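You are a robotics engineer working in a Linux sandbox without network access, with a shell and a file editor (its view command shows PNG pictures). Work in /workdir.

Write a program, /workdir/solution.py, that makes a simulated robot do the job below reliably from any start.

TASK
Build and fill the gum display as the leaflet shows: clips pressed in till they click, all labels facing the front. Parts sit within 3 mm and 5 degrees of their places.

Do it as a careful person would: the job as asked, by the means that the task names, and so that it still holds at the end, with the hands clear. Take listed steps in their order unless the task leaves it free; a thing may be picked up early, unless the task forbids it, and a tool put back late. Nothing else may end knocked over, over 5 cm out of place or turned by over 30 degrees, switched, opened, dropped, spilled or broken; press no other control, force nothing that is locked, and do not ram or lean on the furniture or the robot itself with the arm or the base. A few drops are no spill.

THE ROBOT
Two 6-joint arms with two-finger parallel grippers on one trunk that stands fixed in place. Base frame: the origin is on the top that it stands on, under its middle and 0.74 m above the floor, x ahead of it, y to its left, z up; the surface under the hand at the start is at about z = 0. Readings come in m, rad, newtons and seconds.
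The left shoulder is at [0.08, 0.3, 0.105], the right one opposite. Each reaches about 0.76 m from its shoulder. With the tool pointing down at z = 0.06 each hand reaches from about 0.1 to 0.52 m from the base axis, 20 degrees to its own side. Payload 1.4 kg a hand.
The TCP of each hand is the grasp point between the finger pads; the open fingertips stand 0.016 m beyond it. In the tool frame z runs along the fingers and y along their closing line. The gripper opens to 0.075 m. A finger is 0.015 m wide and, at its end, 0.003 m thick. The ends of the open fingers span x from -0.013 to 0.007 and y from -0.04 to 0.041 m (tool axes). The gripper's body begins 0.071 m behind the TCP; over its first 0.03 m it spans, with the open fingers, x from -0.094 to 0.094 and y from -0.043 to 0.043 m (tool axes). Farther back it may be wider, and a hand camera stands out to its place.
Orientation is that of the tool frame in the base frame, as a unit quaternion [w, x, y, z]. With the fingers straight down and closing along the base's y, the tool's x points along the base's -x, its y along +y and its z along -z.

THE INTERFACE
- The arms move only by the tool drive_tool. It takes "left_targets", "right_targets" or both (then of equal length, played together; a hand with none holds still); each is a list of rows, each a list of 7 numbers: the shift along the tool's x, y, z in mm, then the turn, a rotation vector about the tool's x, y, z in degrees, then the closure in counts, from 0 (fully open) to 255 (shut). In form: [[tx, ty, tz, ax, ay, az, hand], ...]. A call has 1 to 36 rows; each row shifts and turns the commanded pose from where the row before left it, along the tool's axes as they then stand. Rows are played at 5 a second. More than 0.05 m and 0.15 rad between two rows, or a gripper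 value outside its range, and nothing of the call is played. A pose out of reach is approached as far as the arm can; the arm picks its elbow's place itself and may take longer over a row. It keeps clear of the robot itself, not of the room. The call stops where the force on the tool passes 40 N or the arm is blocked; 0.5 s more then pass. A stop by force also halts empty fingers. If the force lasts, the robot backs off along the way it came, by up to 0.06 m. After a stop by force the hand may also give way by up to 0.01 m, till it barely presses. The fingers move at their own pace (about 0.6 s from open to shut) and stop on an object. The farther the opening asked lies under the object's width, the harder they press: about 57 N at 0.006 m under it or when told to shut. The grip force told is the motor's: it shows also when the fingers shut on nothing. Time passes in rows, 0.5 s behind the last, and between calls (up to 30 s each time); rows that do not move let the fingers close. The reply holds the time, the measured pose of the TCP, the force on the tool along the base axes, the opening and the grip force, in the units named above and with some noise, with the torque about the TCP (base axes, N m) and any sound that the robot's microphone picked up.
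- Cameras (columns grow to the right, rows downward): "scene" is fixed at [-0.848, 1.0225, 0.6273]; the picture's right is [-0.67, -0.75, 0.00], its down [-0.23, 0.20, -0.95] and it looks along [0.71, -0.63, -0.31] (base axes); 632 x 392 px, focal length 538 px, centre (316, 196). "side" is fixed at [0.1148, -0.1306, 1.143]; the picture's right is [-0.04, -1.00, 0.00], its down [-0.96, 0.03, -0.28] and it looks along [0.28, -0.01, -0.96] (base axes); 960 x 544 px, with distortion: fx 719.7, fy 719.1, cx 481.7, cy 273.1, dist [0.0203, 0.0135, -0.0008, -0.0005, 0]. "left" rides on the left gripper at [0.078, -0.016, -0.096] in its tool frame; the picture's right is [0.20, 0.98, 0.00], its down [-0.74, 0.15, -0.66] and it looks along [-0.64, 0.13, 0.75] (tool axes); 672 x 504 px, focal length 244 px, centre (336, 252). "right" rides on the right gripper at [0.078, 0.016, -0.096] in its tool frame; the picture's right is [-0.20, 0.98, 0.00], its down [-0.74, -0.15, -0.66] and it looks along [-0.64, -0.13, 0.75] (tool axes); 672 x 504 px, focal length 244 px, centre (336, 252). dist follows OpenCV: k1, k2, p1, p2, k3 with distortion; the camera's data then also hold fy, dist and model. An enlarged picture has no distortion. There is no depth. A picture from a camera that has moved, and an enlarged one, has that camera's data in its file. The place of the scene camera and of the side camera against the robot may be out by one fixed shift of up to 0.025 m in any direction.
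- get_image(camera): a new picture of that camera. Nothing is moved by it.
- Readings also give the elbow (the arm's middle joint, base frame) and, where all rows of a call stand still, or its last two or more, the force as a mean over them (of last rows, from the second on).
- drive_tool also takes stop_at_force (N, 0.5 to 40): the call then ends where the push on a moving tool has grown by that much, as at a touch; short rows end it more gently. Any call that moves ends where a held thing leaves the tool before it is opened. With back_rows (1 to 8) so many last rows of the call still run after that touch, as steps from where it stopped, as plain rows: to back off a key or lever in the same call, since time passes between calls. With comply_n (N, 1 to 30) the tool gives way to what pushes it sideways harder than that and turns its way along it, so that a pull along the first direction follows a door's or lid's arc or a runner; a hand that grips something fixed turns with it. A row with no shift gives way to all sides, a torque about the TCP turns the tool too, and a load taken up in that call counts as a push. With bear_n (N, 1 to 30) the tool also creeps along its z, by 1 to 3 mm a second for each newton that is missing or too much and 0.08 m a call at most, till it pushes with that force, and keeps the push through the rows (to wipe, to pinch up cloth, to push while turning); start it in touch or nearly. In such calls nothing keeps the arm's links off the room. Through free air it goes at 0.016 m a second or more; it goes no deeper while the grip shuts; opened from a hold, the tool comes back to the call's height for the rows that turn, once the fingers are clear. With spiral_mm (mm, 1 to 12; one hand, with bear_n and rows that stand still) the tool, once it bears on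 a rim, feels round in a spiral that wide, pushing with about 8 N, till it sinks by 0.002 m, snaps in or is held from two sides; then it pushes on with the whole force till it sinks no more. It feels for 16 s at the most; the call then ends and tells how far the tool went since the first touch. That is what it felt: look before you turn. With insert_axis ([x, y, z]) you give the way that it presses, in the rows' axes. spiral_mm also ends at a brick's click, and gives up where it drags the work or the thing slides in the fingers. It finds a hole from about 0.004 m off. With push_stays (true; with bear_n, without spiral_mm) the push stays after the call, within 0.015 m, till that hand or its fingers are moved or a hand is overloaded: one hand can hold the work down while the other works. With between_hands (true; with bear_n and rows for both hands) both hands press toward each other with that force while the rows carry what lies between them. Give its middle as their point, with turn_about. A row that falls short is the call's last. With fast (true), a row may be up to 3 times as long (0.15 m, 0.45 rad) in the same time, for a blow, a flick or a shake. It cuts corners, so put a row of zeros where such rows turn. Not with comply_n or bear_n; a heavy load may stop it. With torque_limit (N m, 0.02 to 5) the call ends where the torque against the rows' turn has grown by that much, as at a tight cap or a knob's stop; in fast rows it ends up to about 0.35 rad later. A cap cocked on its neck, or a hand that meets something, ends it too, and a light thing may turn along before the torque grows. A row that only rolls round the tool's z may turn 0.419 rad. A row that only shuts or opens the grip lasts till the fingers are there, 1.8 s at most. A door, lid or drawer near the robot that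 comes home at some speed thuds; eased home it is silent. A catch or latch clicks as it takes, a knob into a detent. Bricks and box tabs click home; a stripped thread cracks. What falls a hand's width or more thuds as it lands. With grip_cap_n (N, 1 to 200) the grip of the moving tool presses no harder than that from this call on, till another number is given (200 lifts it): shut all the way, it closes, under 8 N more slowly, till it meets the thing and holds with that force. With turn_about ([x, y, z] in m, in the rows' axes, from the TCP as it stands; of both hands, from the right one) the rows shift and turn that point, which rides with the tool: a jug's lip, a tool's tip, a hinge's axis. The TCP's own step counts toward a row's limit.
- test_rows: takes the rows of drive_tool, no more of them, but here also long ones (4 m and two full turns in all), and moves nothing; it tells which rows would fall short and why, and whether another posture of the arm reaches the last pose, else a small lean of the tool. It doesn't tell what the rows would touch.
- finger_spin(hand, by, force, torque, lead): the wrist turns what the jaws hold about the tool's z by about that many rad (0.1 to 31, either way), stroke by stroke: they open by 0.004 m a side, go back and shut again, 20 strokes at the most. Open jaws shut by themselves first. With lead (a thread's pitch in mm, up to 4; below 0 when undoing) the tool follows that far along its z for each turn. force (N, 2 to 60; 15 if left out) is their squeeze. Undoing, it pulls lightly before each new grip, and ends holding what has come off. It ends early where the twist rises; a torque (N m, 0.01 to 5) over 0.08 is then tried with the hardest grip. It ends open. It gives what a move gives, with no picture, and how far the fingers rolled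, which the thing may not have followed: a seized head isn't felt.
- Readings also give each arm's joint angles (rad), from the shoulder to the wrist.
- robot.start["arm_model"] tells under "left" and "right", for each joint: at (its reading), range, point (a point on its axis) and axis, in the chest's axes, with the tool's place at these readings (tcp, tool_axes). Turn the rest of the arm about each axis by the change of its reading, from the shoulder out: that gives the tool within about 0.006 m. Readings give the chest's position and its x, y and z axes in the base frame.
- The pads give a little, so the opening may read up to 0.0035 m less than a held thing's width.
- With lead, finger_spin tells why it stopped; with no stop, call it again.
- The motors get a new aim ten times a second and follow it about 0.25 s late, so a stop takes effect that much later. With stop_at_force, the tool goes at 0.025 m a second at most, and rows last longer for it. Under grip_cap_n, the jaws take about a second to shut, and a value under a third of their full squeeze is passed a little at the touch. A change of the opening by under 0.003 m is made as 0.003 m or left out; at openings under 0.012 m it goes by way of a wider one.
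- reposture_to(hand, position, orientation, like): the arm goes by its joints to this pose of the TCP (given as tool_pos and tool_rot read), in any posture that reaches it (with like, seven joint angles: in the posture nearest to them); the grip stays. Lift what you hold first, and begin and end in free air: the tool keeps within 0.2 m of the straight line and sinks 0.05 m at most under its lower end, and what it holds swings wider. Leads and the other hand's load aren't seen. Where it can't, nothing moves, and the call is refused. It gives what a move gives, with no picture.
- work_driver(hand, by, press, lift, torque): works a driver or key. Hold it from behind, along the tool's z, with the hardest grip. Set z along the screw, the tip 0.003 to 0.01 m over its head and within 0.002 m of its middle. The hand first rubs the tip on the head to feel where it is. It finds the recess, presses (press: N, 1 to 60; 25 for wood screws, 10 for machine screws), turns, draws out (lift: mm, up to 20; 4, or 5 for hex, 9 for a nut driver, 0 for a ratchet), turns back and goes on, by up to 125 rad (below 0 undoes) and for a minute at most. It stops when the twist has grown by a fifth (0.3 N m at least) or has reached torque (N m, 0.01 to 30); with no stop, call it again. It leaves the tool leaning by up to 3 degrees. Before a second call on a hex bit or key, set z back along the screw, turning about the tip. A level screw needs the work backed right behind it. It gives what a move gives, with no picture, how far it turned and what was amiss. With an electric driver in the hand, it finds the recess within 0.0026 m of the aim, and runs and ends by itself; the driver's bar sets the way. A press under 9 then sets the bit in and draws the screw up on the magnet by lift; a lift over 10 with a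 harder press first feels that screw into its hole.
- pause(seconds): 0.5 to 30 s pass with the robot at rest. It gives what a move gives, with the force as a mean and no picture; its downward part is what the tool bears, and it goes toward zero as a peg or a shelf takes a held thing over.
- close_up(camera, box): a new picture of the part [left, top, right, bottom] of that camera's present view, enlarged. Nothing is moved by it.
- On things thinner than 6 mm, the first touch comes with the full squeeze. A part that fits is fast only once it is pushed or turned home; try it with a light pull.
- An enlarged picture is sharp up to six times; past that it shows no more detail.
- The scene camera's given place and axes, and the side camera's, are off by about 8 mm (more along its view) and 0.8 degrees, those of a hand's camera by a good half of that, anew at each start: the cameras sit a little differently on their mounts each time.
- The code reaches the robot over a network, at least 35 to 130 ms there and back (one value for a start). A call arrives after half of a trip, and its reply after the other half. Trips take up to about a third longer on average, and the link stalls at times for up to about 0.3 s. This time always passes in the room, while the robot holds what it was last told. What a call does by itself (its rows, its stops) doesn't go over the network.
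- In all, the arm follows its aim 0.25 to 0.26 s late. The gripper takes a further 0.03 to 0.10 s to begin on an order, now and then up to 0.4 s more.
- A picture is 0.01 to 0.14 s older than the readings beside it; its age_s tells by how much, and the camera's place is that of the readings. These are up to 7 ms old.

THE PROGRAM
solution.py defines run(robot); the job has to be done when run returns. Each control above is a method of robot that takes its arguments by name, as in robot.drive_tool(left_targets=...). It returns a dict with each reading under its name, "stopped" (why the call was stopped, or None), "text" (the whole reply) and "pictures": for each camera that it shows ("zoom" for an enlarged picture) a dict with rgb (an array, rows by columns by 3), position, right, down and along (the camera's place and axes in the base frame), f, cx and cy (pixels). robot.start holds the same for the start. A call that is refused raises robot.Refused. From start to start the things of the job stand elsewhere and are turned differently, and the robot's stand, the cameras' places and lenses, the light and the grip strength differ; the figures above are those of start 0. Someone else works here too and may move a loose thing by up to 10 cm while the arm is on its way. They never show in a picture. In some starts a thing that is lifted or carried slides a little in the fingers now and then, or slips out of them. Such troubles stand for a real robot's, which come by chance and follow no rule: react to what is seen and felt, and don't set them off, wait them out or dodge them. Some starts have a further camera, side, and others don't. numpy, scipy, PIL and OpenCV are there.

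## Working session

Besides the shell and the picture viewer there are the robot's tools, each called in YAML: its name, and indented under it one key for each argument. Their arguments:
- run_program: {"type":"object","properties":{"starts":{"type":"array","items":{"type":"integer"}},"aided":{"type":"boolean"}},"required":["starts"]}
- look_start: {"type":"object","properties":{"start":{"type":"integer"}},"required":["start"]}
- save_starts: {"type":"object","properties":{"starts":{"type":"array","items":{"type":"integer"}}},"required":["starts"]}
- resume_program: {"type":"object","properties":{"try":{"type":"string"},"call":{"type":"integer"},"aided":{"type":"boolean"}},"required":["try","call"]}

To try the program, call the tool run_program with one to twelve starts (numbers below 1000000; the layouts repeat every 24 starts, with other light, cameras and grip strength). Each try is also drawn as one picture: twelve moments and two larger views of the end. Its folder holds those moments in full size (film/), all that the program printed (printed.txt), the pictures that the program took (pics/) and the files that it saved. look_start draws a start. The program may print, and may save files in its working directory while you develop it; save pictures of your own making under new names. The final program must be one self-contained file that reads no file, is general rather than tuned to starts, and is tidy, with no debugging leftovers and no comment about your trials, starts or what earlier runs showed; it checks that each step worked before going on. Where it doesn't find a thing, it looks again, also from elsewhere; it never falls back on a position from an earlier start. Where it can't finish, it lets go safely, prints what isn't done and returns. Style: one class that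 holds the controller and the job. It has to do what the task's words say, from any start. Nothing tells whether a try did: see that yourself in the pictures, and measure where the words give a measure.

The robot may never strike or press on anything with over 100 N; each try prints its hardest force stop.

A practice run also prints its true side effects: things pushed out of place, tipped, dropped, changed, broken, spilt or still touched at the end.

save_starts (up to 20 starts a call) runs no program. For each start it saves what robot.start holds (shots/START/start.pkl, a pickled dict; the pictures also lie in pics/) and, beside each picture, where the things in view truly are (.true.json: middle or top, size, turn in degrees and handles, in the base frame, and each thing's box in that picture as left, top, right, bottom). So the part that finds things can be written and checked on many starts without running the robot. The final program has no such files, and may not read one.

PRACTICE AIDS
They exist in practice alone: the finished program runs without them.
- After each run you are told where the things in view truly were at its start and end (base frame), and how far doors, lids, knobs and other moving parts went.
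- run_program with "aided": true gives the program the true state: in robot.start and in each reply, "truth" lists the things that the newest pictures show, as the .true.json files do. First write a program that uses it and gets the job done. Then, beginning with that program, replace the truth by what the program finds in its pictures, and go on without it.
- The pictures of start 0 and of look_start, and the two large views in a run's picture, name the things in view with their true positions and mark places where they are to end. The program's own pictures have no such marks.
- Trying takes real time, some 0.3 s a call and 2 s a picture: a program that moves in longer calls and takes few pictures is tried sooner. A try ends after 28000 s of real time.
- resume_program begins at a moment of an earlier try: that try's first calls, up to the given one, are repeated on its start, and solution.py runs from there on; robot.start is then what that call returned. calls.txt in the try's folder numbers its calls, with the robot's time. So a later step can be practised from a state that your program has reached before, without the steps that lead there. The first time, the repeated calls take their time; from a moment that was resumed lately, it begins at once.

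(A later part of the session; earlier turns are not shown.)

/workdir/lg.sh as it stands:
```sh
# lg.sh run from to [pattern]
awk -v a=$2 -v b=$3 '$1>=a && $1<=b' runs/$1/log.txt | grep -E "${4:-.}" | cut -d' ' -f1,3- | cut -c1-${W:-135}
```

```bash
cd /workdir && cat src/g_find.py src/f_grips.py src/h_plan.py
```

```text
def level_grid(centre, counts, cell):
    steps = [np.arange(-count, count + 1) * cell for count in counts]
    return centre + np.stack(np.meshgrid(*steps, 0, indexing="ij"), -1)[:, :, 0]


def from_above(view, colour, grid):
    """For each point of a grid: how much it has the colour, how much it is not bare table, and if it shows."""
    seen = apply(inv(view.pose), grid)
    pixels = project(view, seen)
    tint, other = (sample(colour_map(view, name), pixels) / 255 for name in (colour, "other"))
    not_robot = (tint > 0.5) & (colour in LANE_X)
    shown = in_picture(view, pixels) & (seen[..., 2] > 0.02) & (sample(view.covered, pixels) <= not_robot)
    return np.float32([tint, np.maximum(tint, 0.4 * other), shown]) * shown


def spots(kind, views, centre, reach):
    """Places, the likeliest first, where the views agree on a patch of this kind's colour."""
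    cell = kind.shape.radius / 7
    middle = np.concatenate(kind.shape.solids[:kind.shape.tinted]).mean(0)
    found, distinct = [], []
    for height in np.unique((apply(kind.rests, middle[None])[:, 0, 2] / cell / 3).round()) * cell * 3:
        grid = level_grid(centre + height * Z, np.ceil(np.divide(reach, cell)), cell)
        tint, other, shown = sum(from_above(view, kind.colour, grid) for view in views)
        peak = blur(tint / (shown + 0.1 * len(views)), 1.5) - blur(other, 6) / (blur(shown, 6) + 0.01)
        tops = (peak == cv2.dilate(peak, np.ones((5, 5)))) & (peak > -0.1) & (tint > 0.2 * shown)
        found += zip(peak[tops], grid[tops])
    for _, spot in sorted(found, key=lambda item: -item[0]):
        if all(norm((spot - other)[:2]) > 2.5 * cell for other in distinct):
            distinct.append(spot)
    return distinct


def silhouettes(shape, poses, eye, spot, cell, size):
    """For each pose, a shape's tinted part, its plain part and a ring round both, as cast on a level grid."""
    ray = [apply(poses, solid) - eye for solid in shape.solids]
    flat = [eye - spot + r * (spot[2] - eye[2]) / np.minimum(r[..., 2:], -0.01) for r in ray]
    corners = [(2 * points[..., 1::-1] / cell + size).astype(np.int32) for points in flat]
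    drawn = np.zeros((len(poses), 2 * size, 2 * size, 2), np.uint8)
    for k, far_to_near in enumerate(np.argsort([-norm(r.mean(1)) for r in ray], 0).T.tolist()):
        for number in far_to_near:
            cv2.fillConvexPoly(drawn[k], cv2.convexHull(corners[number][k]), (255 * (number < shape.tinted), 255))
    inside, whole = cv2.split(cv2.resize(np.concatenate(drawn), None, fx=0.5, fy=0.5, interpolation=cv2.INTER_AREA))
    ring = cv2.dilate(whole, np.ones((5, 5))) - whole
    return (np.float32([inside, whole - inside, ring]).reshape(3, len(poses), -1) / 255) ** 2


def match(kind, views, spot):
    """How well each resting pose's silhouette fits near a spot (up to 1), and where it fits best."""
    cell, half, slide = kind.shape.radius / 12, 18, 7
    size, poses = 2 * half + 1, shift(spot * [1, 1, 0]) @ kind.rests
    grid = level_grid(spot, [half + slide] * 2, cell)
    eyes = np.array([view.pose[:3, 3] for view in views])
    sharpness = (eyes[:, 2] - spot[2]).clip(1e-3) / norm(eyes - spot) ** 2
    patches = np.array([from_above(view, kind.colour, grid) for view in views])
    evidence, area, doubt = 0, 0, 1e-6
    for k in np.argsort(-sharpness * patches[:, 2, half:-half, half:-half].sum((1, 2)))[:6]:
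        inside, plain, ring = silhouettes(kind.shape, poses, eyes[k], spot, cell, size)
        windows = np.lib.stride_tricks.sliding_window_view(patches[k], (size, size), (1, 2))
        tint, other, shown = windows.reshape(3, -1, size * size).swapaxes(1, 2)
        seen, clutter = inside @ shown, ring @ (other + 0.5 * (1 - shown)) / (ring.sum(1)[:, None] + 1)
        bare = plain @ (shown - other / 0.4).clip(0) / ((plain + 0.5 * inside).sum(1)[:, None] + 1)
        evidence += sharpness[k] * (inside @ tint - seen * (1.2 * clutter + 0.6 * bare))
        area += sharpness[k] * seen
        doubt = max(doubt, 0.2 * sharpness[k] * inside.sum(1).max())
    score = evidence / (area + doubt)
    return score.max(1), shift(level_grid(np.zeros(3), [slide] * 2, cell).reshape(-1, 3)[score.argmax(1)]) @ poses


def print_ahead(thing, view):
    """From 1 if a view shows that the sign or a ticket has its print in front, to -1 if it shows the reverse.

    The sign is blank behind; a ticket has its colour all over but for the price's band.
    """
    is_sign = thing.kind.name == "sign"
    patch = block(range(-80, 81, 8), [0], range(128, 169, 5)) if is_sign else block(range(-18, 19, 3), [1], (11, 13, 15))
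    patch = apply(thing.pose, patch * MM)
    tint, _, shown = from_above(view, thing.kind.colour, patch[:, None])
    printed = 2 * tint - 0.5 * shown if is_sign else shown - 2 * tint
    return printed.mean() * unit(patch.mean(0) - view.pose[:3, 3]) @ thing.pose[:3, 1]


def likeliest(scores, poses, count):
    """The best of these poses that differ clearly in how they are turned."""
    chosen = []
    for k in np.argsort(-scores):
        if len(chosen) < count and all(norm(gap(poses[k], other)[3:]) > 0.6 for other in chosen):
            chosen.append(poses[k])
    return chosen


def tumbled(kind, views, spot, rng):
    """Like match, for a part that may lie at any angle and on top of other things."""
    centre = kind.shape.centre
    heights = spot[2] + rng.normal(0, 0.01, 300)
    poses = pose(any_turns(rng, len(heights)), np.outer(heights, Z)) @ shift(-centre)
    poses = np.r_[poses, kind.rests, shift(BASE_TOP * MM * Z) @ kind.rests]
    for size in (1, 0.6, 0.3, 0):
        scores, found = match(Record(**{**vars(kind), "rests": poses}), views, spot)
        steps = size * rng.normal(0, [0, 0, 0.006, 0.2, 0.2, 0.2], (25, 6)) * np.linspace(0, 1.5, 25)[:, None]
        poses = np.concatenate([nudge(shift(-apply(T, centre) * [1, 1, 0]) @ T, steps, centre)
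                                for T in likeliest(scores, found, 12)])
    return scores, found


# ---------------------------------------------------------------- the kinds of things, and ways to hold them

def pinches(close, inward, tips, tilts, width, cost, seats=False, depth=0.0):
    """Tool poses in a part's frame that close along one axis and reach inward to the given points (mm)."""
    grips = []
    for tip, tilt, across in product(tips, tilts, (close, -close)):
        along = rot(close * tilt * DEG) @ inward
        corner = 0 if depth else 5.85 * abs(np.sin(tilt * DEG))
        T = pose(np.c_[np.cross(across, along), across, along], (tip - corner * inward) * MM)
        grips.append(Record(pose=T @ shift([0.85 * MM, 0, depth * MM - FINGER_TIP]), width=width * MM,
                            cost=cost + 0.5 * (tilt / 45) ** 2, seats=seats))
    return grips


def fan(limit, step=15):
    return np.arange(-limit, limit + 1, step)


def strip_grips(places, end):
    """By the blade, to seat a divider or the rail; by the flange of its foot, to lift one that lies."""
    grips = pinches(Y, -Z, [(0, 0, 10.5)], fan(50, 10), 2.6, 0, True)
    grips += pinches(Y, -Z, [(x, 0, 10.5) for x in (-12, 12)], fan(50, 10), 2.6, 0.2, True)
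    grips += pinches(Y, -Z, [(x, 0, 10.5) for x in (-end, end)], fan(60, 20), 2.6, 0.3)
    for side in (1, -1):
        grips += pinches(Z, -side * Y, [(x, side * 2, 2.4) for x in places], fan(45), FOOT_HEIGHT, 0.5)
    return grips


def ticket_grips():
    grips = pinches(Y, -Z, [(0, 0.9, 9)], fan(50, 10), 3.4, 0, True)
    grips += pinches(Y, -Z, [(x, 0.9, 14) for x in (-8, 8)], fan(50, 10), 3.4, 0.2, True)
    for side in (1, -1):
        grips += pinches(X, -side * Y, [(0, -3 * side, 4)], fan(45), 48, 0.3)
        grips += pinches(Z, -side * Y, [(x, 0.9 + side * 2.4, 2.4) for x in (-12, 12)], fan(45), FOOT_HEIGHT, 1.0)
        grips += pinches(Y, side * X, [(0, 0.9, 20)], fan(30), 3.4, 0.5)
    return grips


def pusher_grips():
    grips = pinches(Y, -Z, [(0, -10.8, 27)], fan(30, 10), 2.4, 0, True)
    grips += pinches(Y, -Z, [(0, -10.8, 38)], fan(60, 10), 2.4, 0.3, True, 10)
    for side in (1, -1):
        grips += pinches(X, -side * Y, [(0, -6 * side, 3)], fan(45), 30, 0.3)
        grips += pinches(Y, side * X, [(6 * side, -10.8, 42)], fan(30), 2.4, 0.5)
    return grips


def pot_grips():
    """By the lid, and best so that the hand's camera sees the labels' side edges."""
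    return [grip for close in radial(np.arange(0, 180, 15) * DEG)
            for grip in pinches(close, -Z, [(0, 0, 68)], fan(105), 45, 2.5 * close[0] ** 30, True, 7)]


def sign_grips():
    grips = pinches(Y, -Z, [(x, 0, 143) for x in (-25, 0, 25)], fan(60), 3.8, 0, True, 10)
    for side in (1, -1):
        grips += pinches(Y, unit(side * X - Z), [(-70 * side, 0, 140)], fan(45), 3.8, 1.0, True, 10)
        grips += pinches(X, side * Y, [(x, 2 * side, 108) for x in POST_X], fan(45), 10, 1.0)
    return grips


def fitting(grips, shape):
    """The grips in which only the pads touch a shape, each with the way back that frees the fingers from it."""
    part, backs = [obstacle(np.eye(4), solid) for solid in shape.solids], np.arange(0, 0.09, 0.004)
    for grip in grips:
        shut, held = tool_balls(0), placed(grip.pose, tool_balls(grip.width + 2 * MM))
        free = clearance(apply(grip.pose @ shift(-np.outer(backs, Z)), shut[:, :3]), shut[:, 3], part)
        back = backs[free < 0.002].max(initial=0) + 0.022
        if back < 0.072 and clearance(held[:, :3], held[:, 3], part) > 0:
            grip.back, grip.pattern = shift(-back * Z), grip
            yield grip


def skewed(thing, rng, count=12000):
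    """Random grips that meet a part askew, as their tool poses, costs and the usual grips they are near."""
    kind, tip = thing.kind, FINGER_TIP * Z
    tools = thing.pose @ stacked(kind.grips, "pose")
    number = rng.choice(np.flatnonzero(tools[:, 2, 2] < max(-0.2, tools[:, 2, 2].min() + 0.1)), count)
    tools, widths = tools[number], stacked(kind.grips, "width")[number]
    yaw, lean, tilt = (rng.triangular(-1, 0, 1, (count, 3)) * ((12, 12, 10) if kind.is_pot else (40, 40, 12))).T * DEG
    close = tools[:, :3, 1]
    rise = ((widths + GRIP_PLAY) / 2 * abs(lean) - 0.004).clip(0) * (not kind.is_pot) + 0.006 * abs(tilt)
    turns = np.outer(yaw, Z) + lean[:, None] * unit(np.cross(Z, close)) + tilt[:, None] * close
    tools = pose(rot(turns), apply(tools, tip[None])[:, 0] + np.outer(rise, Z)) @ pose(tools[:, :3, :3]) @ shift(-tip)
    costs = stacked(kind.grips, "cost")[number] + (2 + 60 * widths) * np.hypot(yaw, 1.5 * lean)
    return tools, costs, [kind.grips[k] for k in number]


def aligned(tool, grip, kind):
    """The tool's pose in a part's frame once the closing fingers have brought the part into line."""
    close, tip = (grip if kind.is_pot else grip.pattern).pose[:3, 1], FINGER_TIP * Z
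    close = unit(close * [1, 1, not kind.is_pot])
    swing = unit(np.cross(tool[:3, 1], close)) * np.arccos(min(tool[:3, 1] @ close, 1))
    return nudge(tool, np.r_[close * dot(gap(grip.pattern.pose, tool, tip)[:3], close), swing], tip)


def make_kind(name, shape, colour, grips=(), rests=None, twin=False, step=7.5):
    """A kind of thing; a twin looks and serves the same when it is turned by half a turn."""
    stances, poses = [], []
    for rest in rests or rest_poses(shape):
        upright = rest[2, 2] > 0.99
        if upright or not twin or rest[2, 1] > 0.5:
            stances += [rest] * int(apply(rest, shape.corners)[:, 2].max() < 0.08)
            poses += list(turn(2, np.arange(0, 180 if twin and upright else 360, step) * DEG) @ rest)
    points = shape.edges[::len(shape.edges) // 90 + 1, :3]
    grips = list(fitting(grips, shape))
    return Record(name=name, shape=shape, colour=colour, grips=grips, stances=np.array(stances), rests=np.array(poses),
                  twins=turn(2, np.pi * np.arange(1 + twin)), points=points, stations=None,
                  is_pot=name.endswith("pot"), lift=(0.058 if name == "sign" else 0.035) * Z,
                  sole=shape.corners[shape.corners[:, 2] < 0.1 * MM])


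def make_kinds():
    def fixture(name, shape, colour):
        return make_kind(name, shape, colour, rests=[shift(-shape.centre * [1, 1, 0])], twin=True)

    leaflet, pot, ticket = leaflet_shape(), pot_shape(), ticket_shape()
    lying = turn(0, np.pi / 2, [0, pot.centre[2], POT_RADIUS * MM])
    flat = [turn(0, side * np.pi / 2, [0, side * 0.085, 0.005]) for side in (1, -1)]
    kinds = [make_kind("leaflet", leaflet, "white", rests=[turn(2, np.pi) @ shift(-leaflet.centre * Y)], twin=True),
             fixture("carton", make_shape([slab(190, 130, 0, 100)], step=8), "brown"),
             fixture("holder", make_shape([slab(170, 34, 0, 34)], step=5), "brown"),
             fixture("base", base_shape(), "grey"),
             make_kind("divider", divider_shape(), "white", strip_grips((-45, -25, 0, 25, 45), 40), twin=True),
             make_kind("rail", rail_shape(), "teal", strip_grips((-60, -30, 0, 30, 60), 50), twin=True),
             make_kind("pusher", pusher_shape(), "black", pusher_grips(), step=15),
             make_kind("sign", sign_shape(), "pale teal", sign_grips(), [np.eye(4), *flat])]
    for flavour in LANE_X:
        kinds += [make_kind(flavour + " ticket", ticket, flavour, ticket_grips(), step=15),
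                  make_kind(flavour + " pot", pot, flavour, pot_grips(), [np.eye(4), lying], True, 15)]
    return {kind.name: kind for kind in kinds}


def make_places(kinds):
    """Where each part goes on the base, row by row in the leaflet's order, and how deep it sinks into its hole."""
    def place(name, x, y, z=BASE_TOP - POCKET_DEPTH, depth=POCKET_DEPTH, yaw=0.0):
        return Record(kind=kinds[name], pose=turn(2, yaw, np.array([x, y, z]) * MM), depth=depth * MM,
                      clips=z < BASE_TOP, row=y, thing=None, tries=0)

    places = [place("divider", x, DIVIDER_Y, yaw=np.pi / 2) for x in DIVIDER_X]
    places += [place("pusher", x, PUSHER_Y) for x in LANE_X.values()]
    places += [place("rail", 0, RAIL_Y)]
    places += [place(flavour + " ticket", x, TICKET_Y) for flavour, x in LANE_X.items()]
    places += [place(flavour + " pot", x, y, BASE_TOP, 0) for y in POT_Y for flavour, x in LANE_X.items()]
    return places + [place("sign", 0, SOCKET_Y, BASE_TOP, SOCKET_TOP - BASE_TOP)]


def centre_of(thing):
    return apply(thing.pose, thing.kind.shape.centre)


def corners_of(thing):
    return apply(thing.pose, thing.kind.shape.corners)


# ---------------------------------------------------------------- choosing grips

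ENTRY = np.array([0, -0.008, 0.045])
PRESS_FORCES = (14, 20, 25, 29, 32, 33)
HANDOVER_COST = 2.0
SET_DOWN_COST = 3.0
FAILURE_COST = 0.7


def reach_costs(arm, *tools):
    """Costs that grow as the arm nears its limits in any of the given tool poses; infinite beyond them."""
    least = np.ones(tools[0].shape[:-2])
    for T in tools:
        left = least > 0.03
        least[left] = np.minimum(least[left], slack(inverse(arm.root, T[left]) - arm.errors[:6] * ERROR_SPREAD[:6]))
    return np.where(least > 0.03, 0.06 / least.clip(0.03), np.inf)


def make_stations(kind, arms, rng):
    """Poses on the table and in the air at which a part can change grips, with what each grip costs there.

    The columns are the grips of the left hand, then those of the right hand.
    """
    count = len(kind.grips)
    balls = np.array([placed(grip.pose, tool_balls(grip.width + GRIP_PLAY)) for grip in kind.grips])
    stance = rng.integers(1 if kind.is_pot else len(kind.stances), size=2500)
    table = turn(2, rng.uniform(0, 2 * np.pi, 2500), rng.uniform([0.12, -0.45, 0], [0.5, 0.45, 0], (2500, 3)))
    table = table @ kind.stances[stance]
    air = pose(any_turns(rng, 4000), rng.uniform([0.2, -0.12, 0.09], [0.42, 0.12, 0.22], (4000, 3)))
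    air = air @ shift(-kind.shape.centre)
    table_costs, air_costs = (np.full((len(poses), 2 * count), np.inf, np.float32) for poses in (table, air))
    for k, (arm, (grip, hand)) in enumerate(product(arms, zip(kind.grips, balls))):
        usable = ((apply(kind.stances, hand[:, :3])[..., 2] - hand[:, 3]).min(1) > 0.001)[stance]
        if kind.name != "sign":
            tools = table[usable] @ grip.pose
            table_costs[usable, k] = reach_costs(arm, tools, shift(kind.lift) @ tools, tools @ grip.back)
        if not kind.is_pot:
            tools = air @ grip.pose
            air_costs[:, k] = reach_costs(arm, tools, tools @ grip.back @ shift(-0.015 * Z))
            air_costs[:, k] += 2 * tools[:, 2, 3] + 2 * (tools[:, 2, 2] + 0.5).clip(0)

    ways = stacked(kind.grips, "pose")[:, :3, 2]
    pairs = np.full((2 * count, 2 * count), np.inf, np.float32)
    for k, left in enumerate(air_costs.T[:count]):
        both = (left[left < 9, None] + air_costs[left < 9, count:]).min(0, initial=np.inf)
        apart = np.flatnonzero((both < 9) & (ways @ ways[k] < 0.5))
        if len(apart):
            free = clearance(balls[apart, :, :3], balls[apart, :, 3], [], balls[k], 0.02)
            pairs[k, count + apart] = pairs[count + apart, k] = both[apart] + crowding(free - 0.003) + HANDOVER_COST
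    return Record(table=table, table_costs=table_costs, air=air, air_costs=air_costs, pair_costs=pairs)


def crowding(free):
    return np.where(free > 0.001, 0.008 / free.clip(0.001), np.inf)


def cheapest_chain(start, finish, holding, table, pairs):
    """The cheapest way from a first grip to a last, as (grip, table station or None) steps, and its cost."""
    to_go, choices = finish + holding, []
    for _ in range(3):
        resting, passing = table + to_go, pairs + to_go
        putting = table + resting.min(1)[:, None] + SET_DOWN_COST
        options = np.array([finish, passing.min(1), putting.min(0)])
        choices.append((options.argmin(0), passing.argmin(1), putting.argmin(0), resting.argmin(1)))
        to_go = options.min(0) + holding
    grip, steps = np.argmin(start + to_go), []
    for option, taker, station, picker in choices[::-1]:
        if option[grip] == 0:
            break
        steps.append((grip, station[grip] if option[grip] == 2 else None))
        grip = picker[station[grip]] if option[grip] == 2 else taker[grip]
    return steps + [(grip, None)], np.min(start + to_go)
```

```bash
cd /workdir && grep -n "PLACE.*pot\|PLACE sign" runs/024_start13/log.txt | cut -c1-60; W=150 sh lg.sh 024_start13 800 990 'PLACE|TROUBLE|!!|GAUGE|rel|settle|shut|CHECK|press' | head -120
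```

```text
624:691 1004s PLACE mint pot (-66,19,14 y0 t0) cpu 229
672:741 1061s PLACE strawberry pot (0,19,14 y0 t0) cpu 236
702:767 1089s PLACE lemon pot (66,19,14 y0 t0) cpu 241
741:808 1134s PLACE mint pot (-66,-30,14 y0 t0) cpu 247
770:834 1164s PLACE strawberry pot (0,-30,14 y0 t0) cpu 251
801:859 1191s PLACE lemon pot (66,-30,14 y0 t0) cpu 257
854:903 1235s PLACE sign (0,92,14 y0 t0) cpu 268
803    rel r [67.1 19.0 13.8 0.2 0.2 -179.9] sd [0.4 1.6 0.9 0.6 0.4 0.8] 
808    rel r [66.9 19.2 12.8 1.0 0.4 178.8] sd [0.3 0.4 0.6 0.5 0.4 1.3] 
808   CHECK lemon pot true[0.0 0.4 0.0 0.0 0.0] 0.50 True
808 PLACE mint pot (-66,-30,14 y0 t0) cpu 247
815   settle 1 [0.3 -0.7 -0.2 -0.1 -0.2 0.0]
816   shut right 44.5 56.9
817   settle 1 [0.5 1.7 -3.5 0.6 -0.1 -0.2]
821    rel r [-59.7 -40.1 54.9 -0.7 -0.7 179.7] sd [0.9 0.6 0.9 0.5 0.5 0.8] 
821   GAUGE - [6.3 -9.4 40.9] maxxy 11.4 maxz 41.2 doubt 1.1
824    rel r [-63.9 -32.3 20.7 -0.5 -0.6 -179.9] sd [0.9 1.8 1.1 0.6 0.5 0.9] 
824   GAUGE - [2.1 -1.6 6.7] maxxy 2.7 maxz 7.0 doubt 2.0
826   settle 2 [0.2 0.0 -0.5 0.0 0.1 -0.0]
829    rel r [-66.3 -30.4 14.5 0.1 0.1 -179.9] sd [0.9 1.8 1.1 0.6 0.5 0.9] 
829   GAUGE - [-0.3 0.4 0.5] maxxy 0.5 maxz 0.6 doubt 2.1
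834    rel r [-66.5 -29.9 13.8 0.3 0.2 -179.8] sd [0.7 0.6 0.9 0.5 0.5 1.2] 
834   CHECK mint pot true[-0.9 1.4 0.0 0.0 0.0] 0.22 True
834 PLACE strawberry pot (0,-30,14 y0 t0) cpu 251
841   settle 1 [0.5 -0.4 -0.1 0.3 -0.3 0.0]
842   shut right 44.5 57.1
843   settle 1 [0.5 -1.8 -5.2 -0.5 0.2 -0.1]
847    rel r [3.7 -40.5 55.0 -0.2 -0.8 -179.7] sd [1.1 0.6 0.6 0.5 0.5 0.7] 
847   GAUGE - [3.7 -9.7 41.0] maxxy 10.5 maxz 41.3 doubt 1.1
850    rel r [3.0 -31.8 19.2 -0.9 -0.8 -179.9] sd [1.0 0.6 0.6 0.5 0.5 0.7] 
850   GAUGE - [3.0 -1.1 5.2] maxxy 3.2 maxz 5.6 doubt 1.1
851   settle 1 [0.2 -0.3 -1.3 -0.1 0.3 -0.1]
854    rel r [-0.4 -29.6 13.5 -0.6 0.4 180.0] sd [0.5 0.6 0.5 0.5 0.4 0.7] 
854   GAUGE - [-0.4 1.1 -0.5] maxxy 1.2 maxz -0.2 doubt 0.9
859    rel r [-0.9 -29.9 14.0 0.3 0.2 179.9] sd [0.7 0.5 0.6 0.5 0.5 0.8] 
859   CHECK strawberry pot true[-1.6 2.3 0.0 0.0 0.0] 0.36 True
859 PLACE lemon pot (66,-30,14 y0 t0) cpu 257
866   settle 1 [-0.2 -0.2 0.1 0.1 -0.0 0.2]
867   shut right 44.5 56.7
868   settle 1 [-1.8 -2.1 -6.2 -0.3 1.1 -0.0]
872    rel r [71.8 -40.1 55.3 -0.2 -0.8 179.1] sd [0.6 0.6 0.9 0.5 0.4 0.7] 
872   GAUGE - [5.8 -9.4 41.3] maxxy 11.4 maxz 41.6 doubt 0.9
875    rel r [66.5 -33.0 21.5 -0.6 -0.5 -179.7] sd [0.4 0.5 0.8 0.5 0.4 0.7] 
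875   GAUGE - [0.5 -2.3 7.5] maxxy 2.4 maxz 7.7 doubt 0.8
877   settle 2 [-0.4 0.2 -1.2 0.0 0.3 0.0]
880    rel r [64.7 -29.8 14.1 0.0 0.3 180.0] sd [0.4 0.5 0.8 0.5 0.4 0.7] 
880   GAUGE - [-1.3 0.9 0.1] maxxy 1.6 maxz 0.2 doubt 0.8
885    rel r [65.3 -29.9 13.4 0.4 0.5 -180.0] sd [0.3 0.5 0.6 0.5 0.4 0.7] 
885   CHECK lemon pot true[-2.1 2.3 0.0 0.0 0.0] 0.21 True
888    rel r [-64.4 19.4 14.0 0.2 -0.0 179.9] sd [0.7 0.7 0.8 0.6 0.6 0.6] 
888   CHECK mint pot true[0.1 0.4 0.0 1.0 0.0] 0.50 True
891    rel r [0.9 19.7 14.6 0.4 0.2 -0.9] sd [0.6 0.5 0.8 0.5 0.5 0.5] 
891   CHECK strawberry pot true[-0.5 0.3 0.0 0.0 0.0] 0.27 True
894    rel r [67.4 19.4 14.7 0.3 0.3 179.0] sd [0.4 0.4 0.7 0.4 0.5 0.5] 
894   CHECK lemon pot true[0.0 0.4 0.0 0.0 0.0] 0.39 True
897    rel r [-65.3 -30.1 14.1 -0.1 -0.2 179.0] sd [0.6 0.4 0.8 0.4 0.5 0.6] 
897   CHECK mint pot true[-0.9 1.4 0.0 0.0 0.0] 0.32 True
900    rel r [0.3 -29.8 14.9 0.1 -0.1 179.0] sd [0.5 0.4 0.8 0.5 0.5 0.5] 
900   CHECK strawberry pot true[-1.6 2.3 0.0 0.0 0.0] 0.38 True
903    rel r [64.4 -30.4 15.2 -0.3 -0.4 -179.7] sd [0.4 0.4 1.0 0.5 0.4 1.1] 
903   CHECK lemon pot true[-2.1 2.3 0.0 0.0 0.0] 0.55 True
903 PLACE sign (0,92,14 y0 t0) cpu 268
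910   settle 1 [-0.6 0.7 0.7 -0.3 -0.1 -0.0]
911   shut right 3.1 57.4
912   settle 1 [-0.6 1.6 -4.4 0.1 0.3 -0.0]
924   settle 4 [-1.0 0.1 -2.6 0.5 0.3 -0.2]
925   shut left 3.1 56.6
934    rel l [-1.1 82.8 50.5 -0.7 0.6 0.5] sd [8.9 8.6 8.3 1.5 1.6 1.5] 
934   GAUGE - [-1.1 -9.2 36.5] maxxy 9.9 maxz 37.4 doubt 11.8
937    rel l [-0.3 82.9 50.9 -0.8 -0.1 0.6] sd [8.9 8.6 8.3 1.5 1.5 1.5] 
939    rel r [-1.6 86.6 48.5 -1.4 0.8 0.4] sd [0.5 0.9 0.4 0.4 0.2 0.2] 
939   GAUGE H [-1.6 -5.4 34.5] maxxy 6.1 maxz 35.6 doubt 0.8
942    rel l [-2.8 87.9 44.8 0.1 0.9 0.4] sd [8.9 8.5 8.3 1.5 1.5 1.5] 
944    rel r [-1.6 90.5 43.0 -0.5 0.6 0.3] sd [0.5 0.9 0.5 0.4 0.2 0.2] 
944   GAUGE H [-1.6 -1.5 29.0] maxxy 2.4 maxz 29.8 doubt 0.8
947   settle 3 [0.1 -0.0 -1.0 0.0 0.1 0.1]
949   press 3 False [-1.7 1.8 -15.0 -0.2 1.3 0.4] [1.2, -0.7, 0.0]
951    rel l [-2.6 91.9 17.3 0.3 1.4 0.5] sd [2.5 1.1 1.1 0.5 0.6 0.5] 
953    rel r [-0.1 91.3 17.7 -0.2 1.2 0.1] sd [0.4 0.8 0.5 0.4 0.3 0.2] 
953   GAUGE H [-0.4 -0.2 3.6] maxxy 0.7 maxz 5.3 doubt 0.6
955   press 4 False [0.3 1.2 -0.4 0.3 0.2 -0.1] [0.7, -0.5, 2.8]
963    rel l [0.2 92.4 14.8 1.7 0.3 0.1] sd [0.9 0.5 1.7 0.3 0.4 0.2] 
963   CHECK sign true[0.1 -2.3 2.0 0.0 2.0] 0.28 True
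968    rel r [-63.7 20.1 14.7 0.1 -0.5 -178.8] sd [0.6 0.3 0.9 0.4 0.7 0.5] 
968   CHECK mint pot true[0.1 0.4 0.0 1.0 0.0] 0.54 True
971    rel r [1.5 19.8 14.6 0.2 0.1 -0.9] sd [0.4 0.5 0.8 0.4 0.6 0.5] 
971   CHECK strawberry pot true[-0.5 0.3 0.0 0.0 0.0] 0.47 True
974    rel r [67.6 19.8 14.3 -0.0 0.3 179.4] sd [0.5 0.5 0.7 0.4 0.6 0.6] 
974   CHECK lemon pot true[0.0 0.4 0.0 0.0 0.0] 0.48 True
977    rel r [-65.6 -29.7 14.2 0.2 0.1 179.0] sd [0.7 0.6 0.9 0.5 0.5 0.6] 
977   CHECK mint pot true[-0.9 1.4 0.0 0.0 0.0] 0.38 True
980    rel r [-0.5 -29.5 14.9 0.4 0.3 179.5] sd [0.6 0.4 0.7 0.5 0.5 0.6] 
980   CHECK strawberry pot true[-1.6 2.3 0.0 0.0 0.0] 0.49 True
983    rel r [64.8 -29.6 14.3 -0.2 -0.4 -179.8] sd [0.6 0.4 1.0 0.5 0.4 1.4] 
983   CHECK lemon pot true[-2.1 2.3 0.0 0.0 0.0] 0.56 True
986    rel r [0.6 92.1 14.9 1.5 -0.1 -0.0] sd [0.5 0.7 0.9 0.4 0.3 0.2] 
986   CHECK sign true[0.1 -2.3 2.0 0.0 2.0] 0.26 True
```

```bash
cd /workdir && cat src/c_vision.py; cat rp.py
```

```text
# ---------------------------------------------------------------- vision

def project(view, points):
    """Pixels of points that are given in the camera's frame."""
    return points[..., :2] / np.maximum(points[..., 2:], 1e-3) * view.focal + view.centre


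def rays(view, pixels):
    """Directions, in the view's outer frame, in which pixels look."""
    flat = (np.asarray(pixels, float) - view.centre) / view.focal
    return np.concatenate([flat, np.ones(flat.shape[:-1] + (1,))], -1) @ view.pose[:3, :3].T


def on_level(view, pixels, height):
    ray, eye = rays(view, pixels), view.pose[:3, 3]
    return eye + ray * (height - eye[2]) / np.minimum(ray[..., 2:], -1e-3)


def in_picture(view, pixels, border=3):
    return ((pixels > border) & (pixels < np.array(view.rgb.shape[1::-1]) - 1 - border)).all(-1)


def sample(image, pixels):
    grid = pixels.reshape(len(pixels), -1, 2).astype(np.float32)
    values = cv2.remap(image, grid, None, cv2.INTER_LINEAR, borderMode=cv2.BORDER_REPLICATE)
    return values.reshape(pixels.shape[:-1] + image.shape[2:])


def blur(image, sigma):
    if sigma > 4 and min(image.shape[:2]) > 16:
        small = cv2.resize(image, None, fx=0.5, fy=0.5, interpolation=cv2.INTER_AREA)
        return cv2.resize(blur(small, sigma / 2), image.shape[1::-1])
    return cv2.GaussianBlur(image, (0, 0), sigma)


def paint(view, solids):
    """Marks the pixels that convex solids cover, with a margin round them."""
    mask, near = np.zeros(view.rgb.shape[:2], np.uint8), 0.01
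    for solid in solids:
        points = apply(inv(view.pose), solid)
        front, back = points[points[:, 2] > near], points[points[:, 2] <= near]
        if len(front):
            share = (front[:, None, 2:] - near) / (front[:, None, 2:] - back[:, 2:])
            cuts = (front[:, None] + share * (back - front[:, None])).reshape(-1, 3)
            pixels = project(view, np.r_[front, cuts]).clip(-2e4, 2e4)
            cv2.fillConvexPoly(mask, cv2.convexHull(pixels.round().astype(np.int32)), 1)
    return cv2.dilate(mask, np.ones((2 * round(view.focal / 75) + 1,) * 2))


def behind(hull, eye, points, grow=-1e-4):
    """Whether a convex solid lies between the eye and each point."""
    start = hull[:, :3] @ eye + hull[:, 3] - grow
    rate = (points - eye) @ hull[:, :3].T
    cross = -start / np.where(abs(rate) < 1e-12, 1e-12, rate)
    return np.where(rate <= -1e-12, cross, 0).max(1) < np.where(rate > -1e-12, cross, 1).min(1).clip(max=1)


def tones(view):
    """Lightness, redness and blueness of each pixel against the table's colour."""
    ratio = np.log((blur(np.float32(view.rgb), 0.7) / np.float32(view.table) + 0.06) / 1.06)
    red, green, blue = cv2.split(ratio)
    return (red + green + blue) / 3, red - green, blue - green


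def above(value, level, width):
    return np.clip((value - level) / width + 0.5, 0, 1)


def colour_map(view, colour):
    """How much each pixel looks like the named colour, from 0 to 255."""
    if colour in view.maps:
        return view.maps[colour]
    light, red, blue = tones(view)
    rules = {
        "other": lambda: 1 - above(-abs(blue - red / 2), -0.09, 0.05) * above(-abs(red), -0.09, 0.05)
        * above(light, -0.5, 0.2),
        "white": lambda: above(blue - red / 2 + 0.2 * light.clip(0, 0.3), 0.065, 0.07)
        * above(light, -0.55, 0.2) * above(-abs(red), -0.2, 0.1),
        "grey": lambda: above(blue - red / 2, 0.14, 0.08) * above(-abs(red + 0.08), -0.14, 0.08)
        * above(-light, 0.1, 0.15) * above(light, -0.85, 0.2),
        "dark": lambda: above(-light, 0.6, 1.2),
        "black": lambda: above(-light, 0.72, 0.35) * above(-abs(red + 0.05), -0.22, 0.1),
        "teal": lambda: above(-red, 0.4, 0.3) * above(-abs(blue - 0.22), -0.22, 0.1),
        "pale teal": lambda: above(-red, 0.2, 0.12) * above(blue, 0.0, 0.1),
        "mint": lambda: above(-red, 0.35, 0.3) * above(-blue, 0.0, 0.1),
        "strawberry": lambda: above(red, 0.22, 0.2) * above(blue, 0.12, 0.1),
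        "lemon": lambda: above(-blue - red, 0.33, 0.3) * above(red, -0.15, 0.1),
        "brown": lambda: above(red, 0.14, 0.1) * above(-blue, 0.06, 0.1) * above(blue + red, -0.25, 0.15),
    }
    view.maps[colour] = np.uint8(255 * rules[colour]())
    return view.maps[colour]


def outline(shape, T, view, blockers):
    """The edge samples of a shape at pose T that a view shows, with their pixels and normals."""
    to_camera = inv(view.pose) @ T
    eye = inv(to_camera)[:3, 3]
    edges = shape.edges
    facing = [dot(edges[:, k:k + 3], eye - edges[:, :3]) > 0 for k in (6, 9)]
    kind = edges[:, 24]
    rim = (facing[0] ^ facing[1]) & (kind != FLOOR)
    sharp = (dot(edges[:, 6:9], edges[:, 9:12]) < 0.8) | (kind == BORDER)
    seen = apply(to_camera, edges[:, :3])
    pixels = project(view, seen)
    keep = (rim | facing[0] & facing[1] & sharp) & (seen[:, 2] > 0.02) & in_picture(view, pixels)
    for hull in shape.hulls + [hull @ T for hull in blockers]:
        keep[keep] = ~behind(hull, eye, edges[keep, 21:24])
    edges, pixels, rim, kind, depth = edges[keep], pixels[keep], rim[keep], kind[keep], seen[keep, 2]

    def moved(vectors):
        return project(view, apply(to_camera, edges[:, :3] + vectors)) - pixels

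    along = moved(1e-4 * edges[:, 3:6])
    normals = unit(along)[:, ::-1] * [1, -1]
    normals *= np.where(dot(normals, moved(1e-4 * edges[:, 18:21])) < 0, -1, 1)[:, None]
    narrow = np.any([front[keep] & (abs(dot(normals, moved(edges[:, k:k + 3]))) < 2.5)
                     for front, k in zip(facing, (12, 15))], 0)
    signed = rim & (kind == TINTED)
    beyond = eye + 3 * rays(view, pixels + 2 * normals) @ T[:3, :3]
    for hull in shape.hulls[:shape.tinted]:
        signed[signed] = ~behind(hull, eye, beyond[signed])
    keep = (rim | ~narrow) & (norm(along) * depth > 0.25e-4 * view.focal)
    return Record(points=edges[keep, :3], pixels=pixels[keep], normals=normals[keep], rim=rim[keep],
                  signed=(signed | (kind >= BORDER))[keep], view=view)


def thinned(lines, count):
    pick = np.linspace(0, len(lines.points) - 1, min(count, len(lines.points))).astype(int)
    return Record(**{k: v if k == "view" else v[pick] for k, v in vars(lines).items()})


def line_jacobian(lines, T, centre):
    """How far each edge sample moves along its normal (pixels) as the pose is nudged."""
    view = lines.view
    points = apply(T, lines.points)
    seen = apply(inv(view.pose), points)
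    slope = np.c_[lines.normals, -dot(lines.normals, seen[:, :2]) / seen[:, 2]] * view.focal / seen[:, 2:]
    slope = slope @ view.pose[:3, :3].T
    return np.c_[slope, np.cross(points - apply(T, centre), slope)]


def with_edges(view, colour):
    """A copy of a view with what fits need: its contrasts, its thin edges and the slope of a colour's map."""
    mix = np.array([[0.33, 0.34, 0.33], [0.9, -0.9, 0], [-0.6, -0.6, 1.2]]) / view.table
    image = blur(cv2.transform(np.float32(view.rgb), mix), 0.7)
    dx, dy = cv2.Sobel(image, -1, 1, 0) / 8, cv2.Sobel(image, -1, 0, 1) / 8
    total = np.ones((1, 3), np.float32)
    cosine, sine = cv2.transform(dx * dx - dy * dy, total), cv2.transform(2 * dx * dy, total)
    power, angle = cv2.cartToPolar(cosine, sine)
    gx, gy = cv2.polarToCart(np.sqrt(power) * 4000, angle / 2)
    ridge = cv2.Canny(gx.astype(np.int16), gy.astype(np.int16), 24, 24, L2gradient=True) > 0
    weight = ridge / (power + (0.008 + 0.014 * image[..., 0].clip(0, 1)) ** 2)
    slopes = [cv2.Sobel(colour_map(view, colour), cv2.CV_32F, k, 1 - k, scale=1 / 8 / 255) for k in (1, 0)]
    return Record(**vars(view), contrast=image, field=cv2.merge([cosine * weight, sine * weight, *slopes]))


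def search(shape, guess, prior, view, blockers, rng):
    """Coarse-to-fine random search for the pose whose edges agree best with the picture."""
    root = np.linalg.cholesky(prior)
    steps = 1.3 * rng.standard_normal((900, 6))
    steps[0] = 0
    best, sigma = guess, None
    while sigma is None or sigma > 0.9:
        lines = thinned(outline(shape, best, view, blockers), 160)
        if len(lines.points) < 6:
            break
        J = line_jacobian(lines, best, shape.centre) @ root
        motion = J.T @ J / len(J)
        if sigma is None:
            sigma = np.clip(np.sqrt(np.trace(motion)) / 3, 1.6, 14)
        else:
            jitter = np.linalg.cholesky(np.linalg.inv(motion / sigma ** 2 + 6 * np.eye(6)))
            noise = rng.standard_normal((16 * len(steps), 6)) @ jitter.T
            steps = np.r_[steps, np.repeat(steps, 16, 0) + noise * rng.uniform(0.3, 1.5, (len(noise), 1))]
        poses = nudge(guess, steps @ root.T, shape.centre)
        pixels = project(view, apply(inv(view.pose) @ poses, lines.points))
        low = np.maximum(pixels.min((0, 1)) - 3 * sigma, 0).astype(int)
        high = np.minimum(pixels.max((0, 1)) + 3 * sigma + 2, 1e4).astype(int)
        patch = np.tanh(blur(view.field[low[1]:high[1], low[0]:high[0]], sigma) * np.float32(2.5 * sigma))
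        nx, ny = lines.normals.T
        wanted = np.c_[nx * nx - ny * ny, 2 * nx * ny, -1.5 * lines.normals * lines.signed[:, None]]
        agreement = np.einsum("hnc,nc->hn", sample(patch, pixels - low), wanted.astype(np.float32))
        score = (agreement * in_picture(view, pixels, 0)).mean(1) - 0.004 * dot(steps, steps)
        order = np.argsort(-score)[:20]
        steps, best = steps[order], poses[order[0]]
        sigma /= 1.35
    return best


def nearest_edges(lines, reach):
    """Offset along each normal to the likeliest edge nearby, and how clear that edge is."""
    offsets = np.arange(-reach - 1.5, reach + 1.51, 0.5)
    across = lines.pixels[:, None] + lines.normals[:, None] * offsets[:, None]
    along = (lines.normals[:, ::-1] * [1, -1])[:, None]
    profile = sum(sample(lines.view.contrast, across + k * along) for k in (-1.5, 0, 1.5)) / 3
    slope = norm(profile[:, 2:] - profile[:, :-2])
    before, middle, after, offsets = slope[:, :-2], slope[:, 1:-1], slope[:, 2:], offsets[2:-2]
    floor = 0.006 + 0.012 * profile[..., 0].mean(1, keepdims=True).clip(0, 1)
    clarity = ((middle >= before) & (middle >= after)) * middle ** 2 / (middle ** 2 + floor ** 2)
    pick = np.arange(len(slope)), (clarity * middle ** 0.3 * np.exp(-(offsets / reach) ** 2)).argmax(1)
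    bend = np.minimum(before[pick] - 2 * middle[pick] + after[pick], -1e-9)
    return offsets[pick[1]] + (0.25 * (before[pick] - after[pick]) / bend).clip(-0.3, 0.3), clarity[pick]


def refine(shape, start, guess, prior, view, blockers):
    """Robust least-squares fit of a shape's edges, held to the guess by the prior."""
    T, stiffness = start, np.linalg.inv(prior)
    for reach in (4, 3, 2.5, 2, 2):
        lines = outline(shape, T, view, blockers)
        if len(lines.points) < 12:
            return Record(pose=guess, guess=guess, quality=0.0, covariance=prior)
        J = line_jacobian(lines, T, shape.centre)
        offset, clarity = nearest_edges(lines, reach)
        scale = np.maximum(reach / 2.5, 0.3 * MM * norm(J[:, :3]))
        pull, step = stiffness @ gap(guess, T, shape.centre), np.zeros(6)
        for _ in range(5):
            weight = clarity / (1 + ((offset - J @ step) / scale) ** 2) ** 2 / scale ** 2
            information = J.T @ (J * weight[:, None]) + stiffness
            step = np.linalg.solve(information, J.T @ (weight * offset) + pull)
        T = nudge(T, step, shape.centre)
    quality = np.mean(clarity * np.exp(-0.5 * ((offset - J @ step) / scale) ** 2))
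    return Record(pose=T, guess=guess, quality=quality, covariance=np.linalg.inv(information))


def weighed(fit, prior, centre):
    """A fit, trusted less than its edges alone would say, blended with the guess that it began at."""
    seen = Record(pose=fit.pose, covariance=6 * fit.covariance + spread(0.1, 0.05))
    return blend(Record(pose=fit.guess, covariance=prior), seen, centre)


def label_turn(T, view, colour, blockers):
    """The turn of a pot about its axis that brings its two labels to where the picture has their colour."""
    angles, turns = np.arange(0, 360, 3) * DEG, np.arange(-90, 90, 1.5) * DEG
    eye, normals = apply(inv(T), view.pose[:3, 3]), np.tile(radial(angles), (9, 1))
    points = (POT_RADIUS * normals + np.outer(np.linspace(*LABEL_Z, 11)[1:-1].repeat(len(angles)), Z)) * MM
    pixels = project(view, apply(inv(view.pose) @ T, points))
    weights = (dot(normals, unit(eye - points)) - 0.05).clip(0) * in_picture(view, pixels)
    for hull in blockers:
        weights *= ~behind(hull @ T, eye, points)
    evidence = (weights * (sample(colour_map(view, colour), pixels) / 255 - 0.3)).reshape(9, -1).sum(0)
    labelled = above(np.cos(2 * (angles - turns[:, None])), np.cos(2 * LABEL_HALF_ANGLE), 0.3)
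    return turn(2, turns[np.argmax(labelled @ evidence - 0.2 * turns ** 2)])


def table_colour(views):
    """The yellowest of the colours that fill much of the table in these pictures."""
    logs = []
    for view in views:
        grid = np.mgrid[0:view.rgb.shape[1]:8, 0:view.rgb.shape[0] * 2 // 3:8].reshape(2, -1).T
        x, y, _ = on_level(view, grid, 0).T
        column, row = grid[(x > 0.05) & (x < 0.5) & (abs(y) < 0.55)].T
        logs.append(np.log(blur(np.float32(view.rgb), 1.5)[row, column] + 1))
    logs = np.concatenate(logs)
    logs = logs[logs[:, 1] > np.median(logs[:, 1]) - 0.4]
    hues = logs[:, ::2] - logs[:, 1:2]
    seeds = hues[::max(1, len(hues) // 250)]
    near = cdist(seeds, hues) < 0.025
    common = near.sum(1) > 0.4 * near.sum(1).max()
    hue = seeds[np.where(common, seeds[:, 0] - seeds[:, 1], -9).argmax()]
    for _ in range(8):
        near = norm(hues - hue) < 0.035
        hue = hues[near].mean(0)
    return np.exp(np.median(logs[near], 0)) - 1


def exposed(table, rgb):
    """The table's colour at the exposure of this picture."""
    ratio = np.log((blur(np.float32(rgb), 1.5)[::4, ::4].reshape(-1, 3) + 1) / (table + 1))
    alike = (np.ptp(ratio, axis=1) < 0.05) & (abs(ratio[:, 1]) < 0.5)
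    return table * np.exp(np.percentile(ratio[alike, 1], 55)) if alike.mean() > 0.03 else table


# offline replay helpers
import os;os.environ["OMP_NUM_THREADS"]=os.environ["OPENBLAS_NUM_THREADS"]="1"
import os,sys,glob,json,pickle,time
os.system('cd /workdir && OUT=/tmp/dev_%d.py sh mk.sh src/z_dev.py'%os.getpid())
exec(compile(open('/tmp/dev_%d.py'%os.getpid()).read(),'/tmp/dev_%d.py'%os.getpid(),'exec'))
from mont import mont
from tr import truth
def pic(f):
    p=json.load(open(f[:-4]+'.json'));p['rgb']=cv2.imread(f)[...,::-1].copy();return p
def tape(d):
    f=open(d+'/tape.pkl','rb');T=[]
    while True:
        try: T.append(pickle.load(f))
        except EOFError: return T
class Mock:
    """perfect kinematics, pictures in the order of a run"""
    offline=True
    class Refused(Exception): pass
    def __init__(s,d,start):
        s.files=[f for f in sorted(glob.glob(d+'/pics/*.png'),key=lambda f:int(os.path.basename(f).split('_')[0])) if '/000_' not in f] if d else []
        s.start=pickle.load(open(f'/workdir/shots/{start}/start.pkl','rb'));s.r={k:v for k,v in s.start.items() if k!='pictures'};s.r['text']='';s.r['stopped']=None
        s.T={h:pose(Rotation.from_quat(np.roll(s.r[h+'_tool_rot'],-1)).as_matrix(),s.r[h+'_tool_pos']) for h in SIDE}
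    def put(s,h):
        q=inverse(arm_root(h),s.T[h]);s.r[h+'_tool_pos']=s.T[h][:3,3].copy()
        s.r[h+'_joint angles']=np.insert(q*np.where([1,0,0,0,1,1],-SIDE[h],1)+[0,0,0,0,np.pi/2,0],2,0).tolist();return dict(s.r)
    def drive_tool(s,**k):
        for h in SIDE:
            for r in k.get(h+'_targets',[]):
                assert norm(np.array(r[:3]))<=50 and norm(np.array(r[3:6]))*DEG<=.15,r
                s.T[h]=s.T[h]@pose(rot(np.array(r[3:6])*DEG),np.array(r[:3])*MM);s.r[h+'_opening']=(1-r[6]/255)*.075;s.r['time_s']+=.2
            s.put(h)
        s.r['time_s']+=.6
        return dict(s.r)
    def reposture_to(s,hand,position,orientation,like): s.T[hand]=pose(Rotation.from_quat(np.roll(orientation,-1)).as_matrix(),position);return s.put(hand)
    def get_image(s,camera): return {'pictures':{camera:pic(s.files.pop(0))}}
    def close_up(s,camera,box): return {'pictures':{'zoom':pic(s.files.pop(0))}}
def scratch():
    os.makedirs('/tmp/scr%d'%os.getpid(),exist_ok=True);os.chdir('/tmp/scr%d'%os.getpid())
def _hook(t,e,tb): print('EXC',t.__name__,e,*['\n  %s:%d %s'%(f.name,f.lineno,f.line) for f in traceback.extract_tb(tb)[-4:]])
sys.excepthook=_hook
def surveyed(s,d):
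    """Dev with calibrated arms, things and the survey's views"""
    w='/workdir/worlds/%d'%s if not os.path.exists(d+'/tape.pkl') or '018_' in d else d
    scratch();D=Dev(Mock(d,s%24));arms,G,B=pickle.load(open(w+'/sight.pkl','rb'))
    for h,a in arms.items(): vars(D.arms[h]).update(vars(a),lens=Record(focal=244,centre=np.array([336,252])))
    for a in D.arms.values(): D.park(a)
    V=D.survey() if d else None
    D.things=[Record(kind=D.kinds[n],pose=T) for n,T in pickle.load(open(w+'/stock0.pkl','rb'))];D.base=D.things[0]
    return D,V
def crop(v,p,r=50,size=260,cov=True,items=()):
    u=project(v,apply(inv(v.pose),np.array(p)));im=v.rgb[...,::-1].copy();k=size/2/r
    if cov: im[cv2.Canny(v.covered*255,50,50)>0]=(255,0,0)
    im=cv2.warpAffine(im,np.c_[np.eye(2)*k,-(u-r)*k],(size,size),flags=cv2.INTER_CUBIC)
    for t in items:
        for w in outline(t.kind.shape,t.pose,v,[]).pixels: cv2.circle(im,tuple(((w-u+r)*k*8).round().astype(int)),6,(0,0,255),-1,cv2.LINE_AA,3)
    return im
def sees(v,p): c=apply(inv(v.pose),np.array(p));return c[2]>0 and in_picture(v,project(v,c))
def run_view(d,n,D=None):
    """the view taken at call n of a run"""
    T=tape(d) if not hasattr(run_view,'c') or run_view.c[0]!=d else run_view.c[1];run_view.c=d,T
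    files=[f for f in sorted(glob.glob(d+'/pics/*.png'),key=lambda f:int(os.path.basename(f).split('_')[0])) if '/000_' not in f]
    calls=[i for i,t in enumerate(T) if t[0] in('get_image','close_up')];r=[t[2] for t in T[:n] if 'left_opening' in t[2]][-1]
    D.read(r);D.robot.robot.files=[files[calls.index(n)]];arm=D.arms[T[n][1]['camera']];return D.look(arm)
def run_dev(d):
    scratch();D=Dev(Mock(None,0));arms,G,B=pickle.load(open(d+'/sight.pkl','rb'))
    for h,a in arms.items(): vars(D.arms[h]).update(vars(a),lens=Record(focal=244,centre=np.array([336,252])))
    D.things=[Record(kind=D.kinds[n],pose=T) for n,T in pickle.load(open(d+'/stock0.pkl','rb'))];D.base=D.things[0];return D
def fits_of(d):
    f=open(d+'/fits.pkl','rb');T=[]
    while True:
        try: T.append(pickle.load(f))
        except EOFError: return T
def replay_fit(d,D,rec):
    """view and thing (at the pose expected) of a recorded fit"""
    n,name,guess,found,q,others=rec
    D.things=[Record(kind=D.kinds[m],pose=T) for m,T in others];t=Record(kind=D.kinds[name],pose=guess);D.things.append(t)
    D.base=[x for x in D.things if x.kind.name=='base'][0]
    return run_view(d,n,D),t
```

```bash
cd /workdir && head -c 700 shots/13/pics/000_side.true.json 2>/dev/null || ls shots/13 shots/13/pics; cat > ps.py <<'E'
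import sys,re,numpy as np
np.set_printoptions(precision=2,suppress=True,linewidth=200)
num=lambda s:np.array(s.split(),float)
A=[];G=[]
for d in sys.argv[1:]:
    rel=[];g=None;first=False
    for l in open(d+'/log.txt'):
        if ' rel ' in l: m=re.findall(r'\[([^\]]*)\]',l);rel.append((num(m[0]),num(m[1])))
        elif 'GAUGE' in l: g=num(re.findall(r'\[([^\]]*)\]',l)[0]);rel=[]
        elif 'CHECK' in l and 'pot' in l and 'true[' in l:
            t=num(re.findall(r'\[([^\]]*)\]',l)[0]);x={'mint':-66,'strawberry':0,'lemon':66}[l.split()[3]]
            for k,(r,sd) in enumerate(rel):
                y=19.75 if r[1]>0 else -30.75
                if abs(t[1])<10: A.append([g is not None and k==0,y>0,r[0]-x,r[1]-y,r[2]-14,*t[:2],*sd[:2]])
            if g is not None and abs(t[1])<10 and rel: G.append([*g,*t[:2],rel[0][0][0]-x,rel[0][0][1]-y])
            rel=[];g=None
        elif 'CHECK' in l: rel=[];g=None
A=np.array(A);G=np.array(G)
for f in (1,0):
  for b in (1,0):
    a=A[(A[:,0]==f)&(A[:,1]==b)];e=a[:,2:4]-a[:,5:7]
    print('inview' if f else 'far','back' if b else 'front',len(a),'meas-true',e.mean(0),e.std(0),'meas',a[:,2:5].mean(0),a[:,2:5].std(0),'true',a[:,5:7].mean(0),a[:,5:7].std(0),'sd',a[:,7:].mean(0))
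print('gauge',G[:,:3].mean(0),G[:,:3].std(0),'true-gauge',(G[:,3:5]-G[:,:2]).mean(0),(G[:,3:5]-G[:,:2]).std(0),'after-gauge',(G[:,5:7]-G[:,:2]).mean(0),(G[:,5:7]-G[:,:2]).std(0))
E
python ps.py runs/024_*
```

```text
{"time_s": 0.0, "things": [{"name": "display base", "centre": [0.378, -0.059, 0.019], "size": [0.236, 0.212, 0.038], "yaw": -97.0, "tilt": 0, "foot_top_z": [0.0, 0.038], "box": [428, 187, 580, 318]}, {"name": "mint gum pot", "centre": [0.081, -0.432, 0.038], "size": [0.046, 0.046, 0.076], "yaw": 52.0, "tilt": 0, "foot_top_z": [0.0, 0.076], "box": [748, 397, 797, 440]}, {"name": "mint gum pot", "centre": [0.366, -0.236, 0.038], "size": [0.046, 0.046, 0.076], "yaw": -174.0, "tilt": 0, "foot_top_z": [0.0, 0.076], "box": [600, 225, 635, 270]}, {"name": "strawberry gum pot", "centre": [0.143, -0.131, 0.038], "size": [0.046, 0.046, 0.076], "yaw": 89.0, "tilt": 0, "foot_top_z": [0.0, 0.076], "box":inview back 39 meas-true [-0.23 -0.51] [0.71 0.74] meas [ 0.12 -0.26 -0.28] [0.72 0.94 0.27] true [0.35 0.25] [0.78 1.07] sd [0.48 0.71]
inview front 40 meas-true [-0.13 -0.57] [0.74 0.93] meas [ 0.15  0.02 -0.04] [0.8  1.14 0.4 ] true [0.28 0.59] [1.13 1.35] sd [0.57 0.58]
far back 86 meas-true [-0.44 -0.46] [1.29 0.63] meas [-0.16 -0.21  0.35] [1.25 1.07 0.47] true [0.28 0.25] [0.74 1.1 ] sd [0.5  0.47]
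far front 88 meas-true [-0.33 -0.81] [1.16 0.75] meas [-0.09 -0.27  0.47] [1.24 1.14 0.47] true [0.24 0.54] [1.14 1.22] sd [0.54 0.47]
gauge [0.07 0.34 0.43] [0.67 0.58 0.68] true-gauge [0.25 0.08] [0.84 1.06] after-gauge [ 0.07 -0.46] [0.76 0.91]
```

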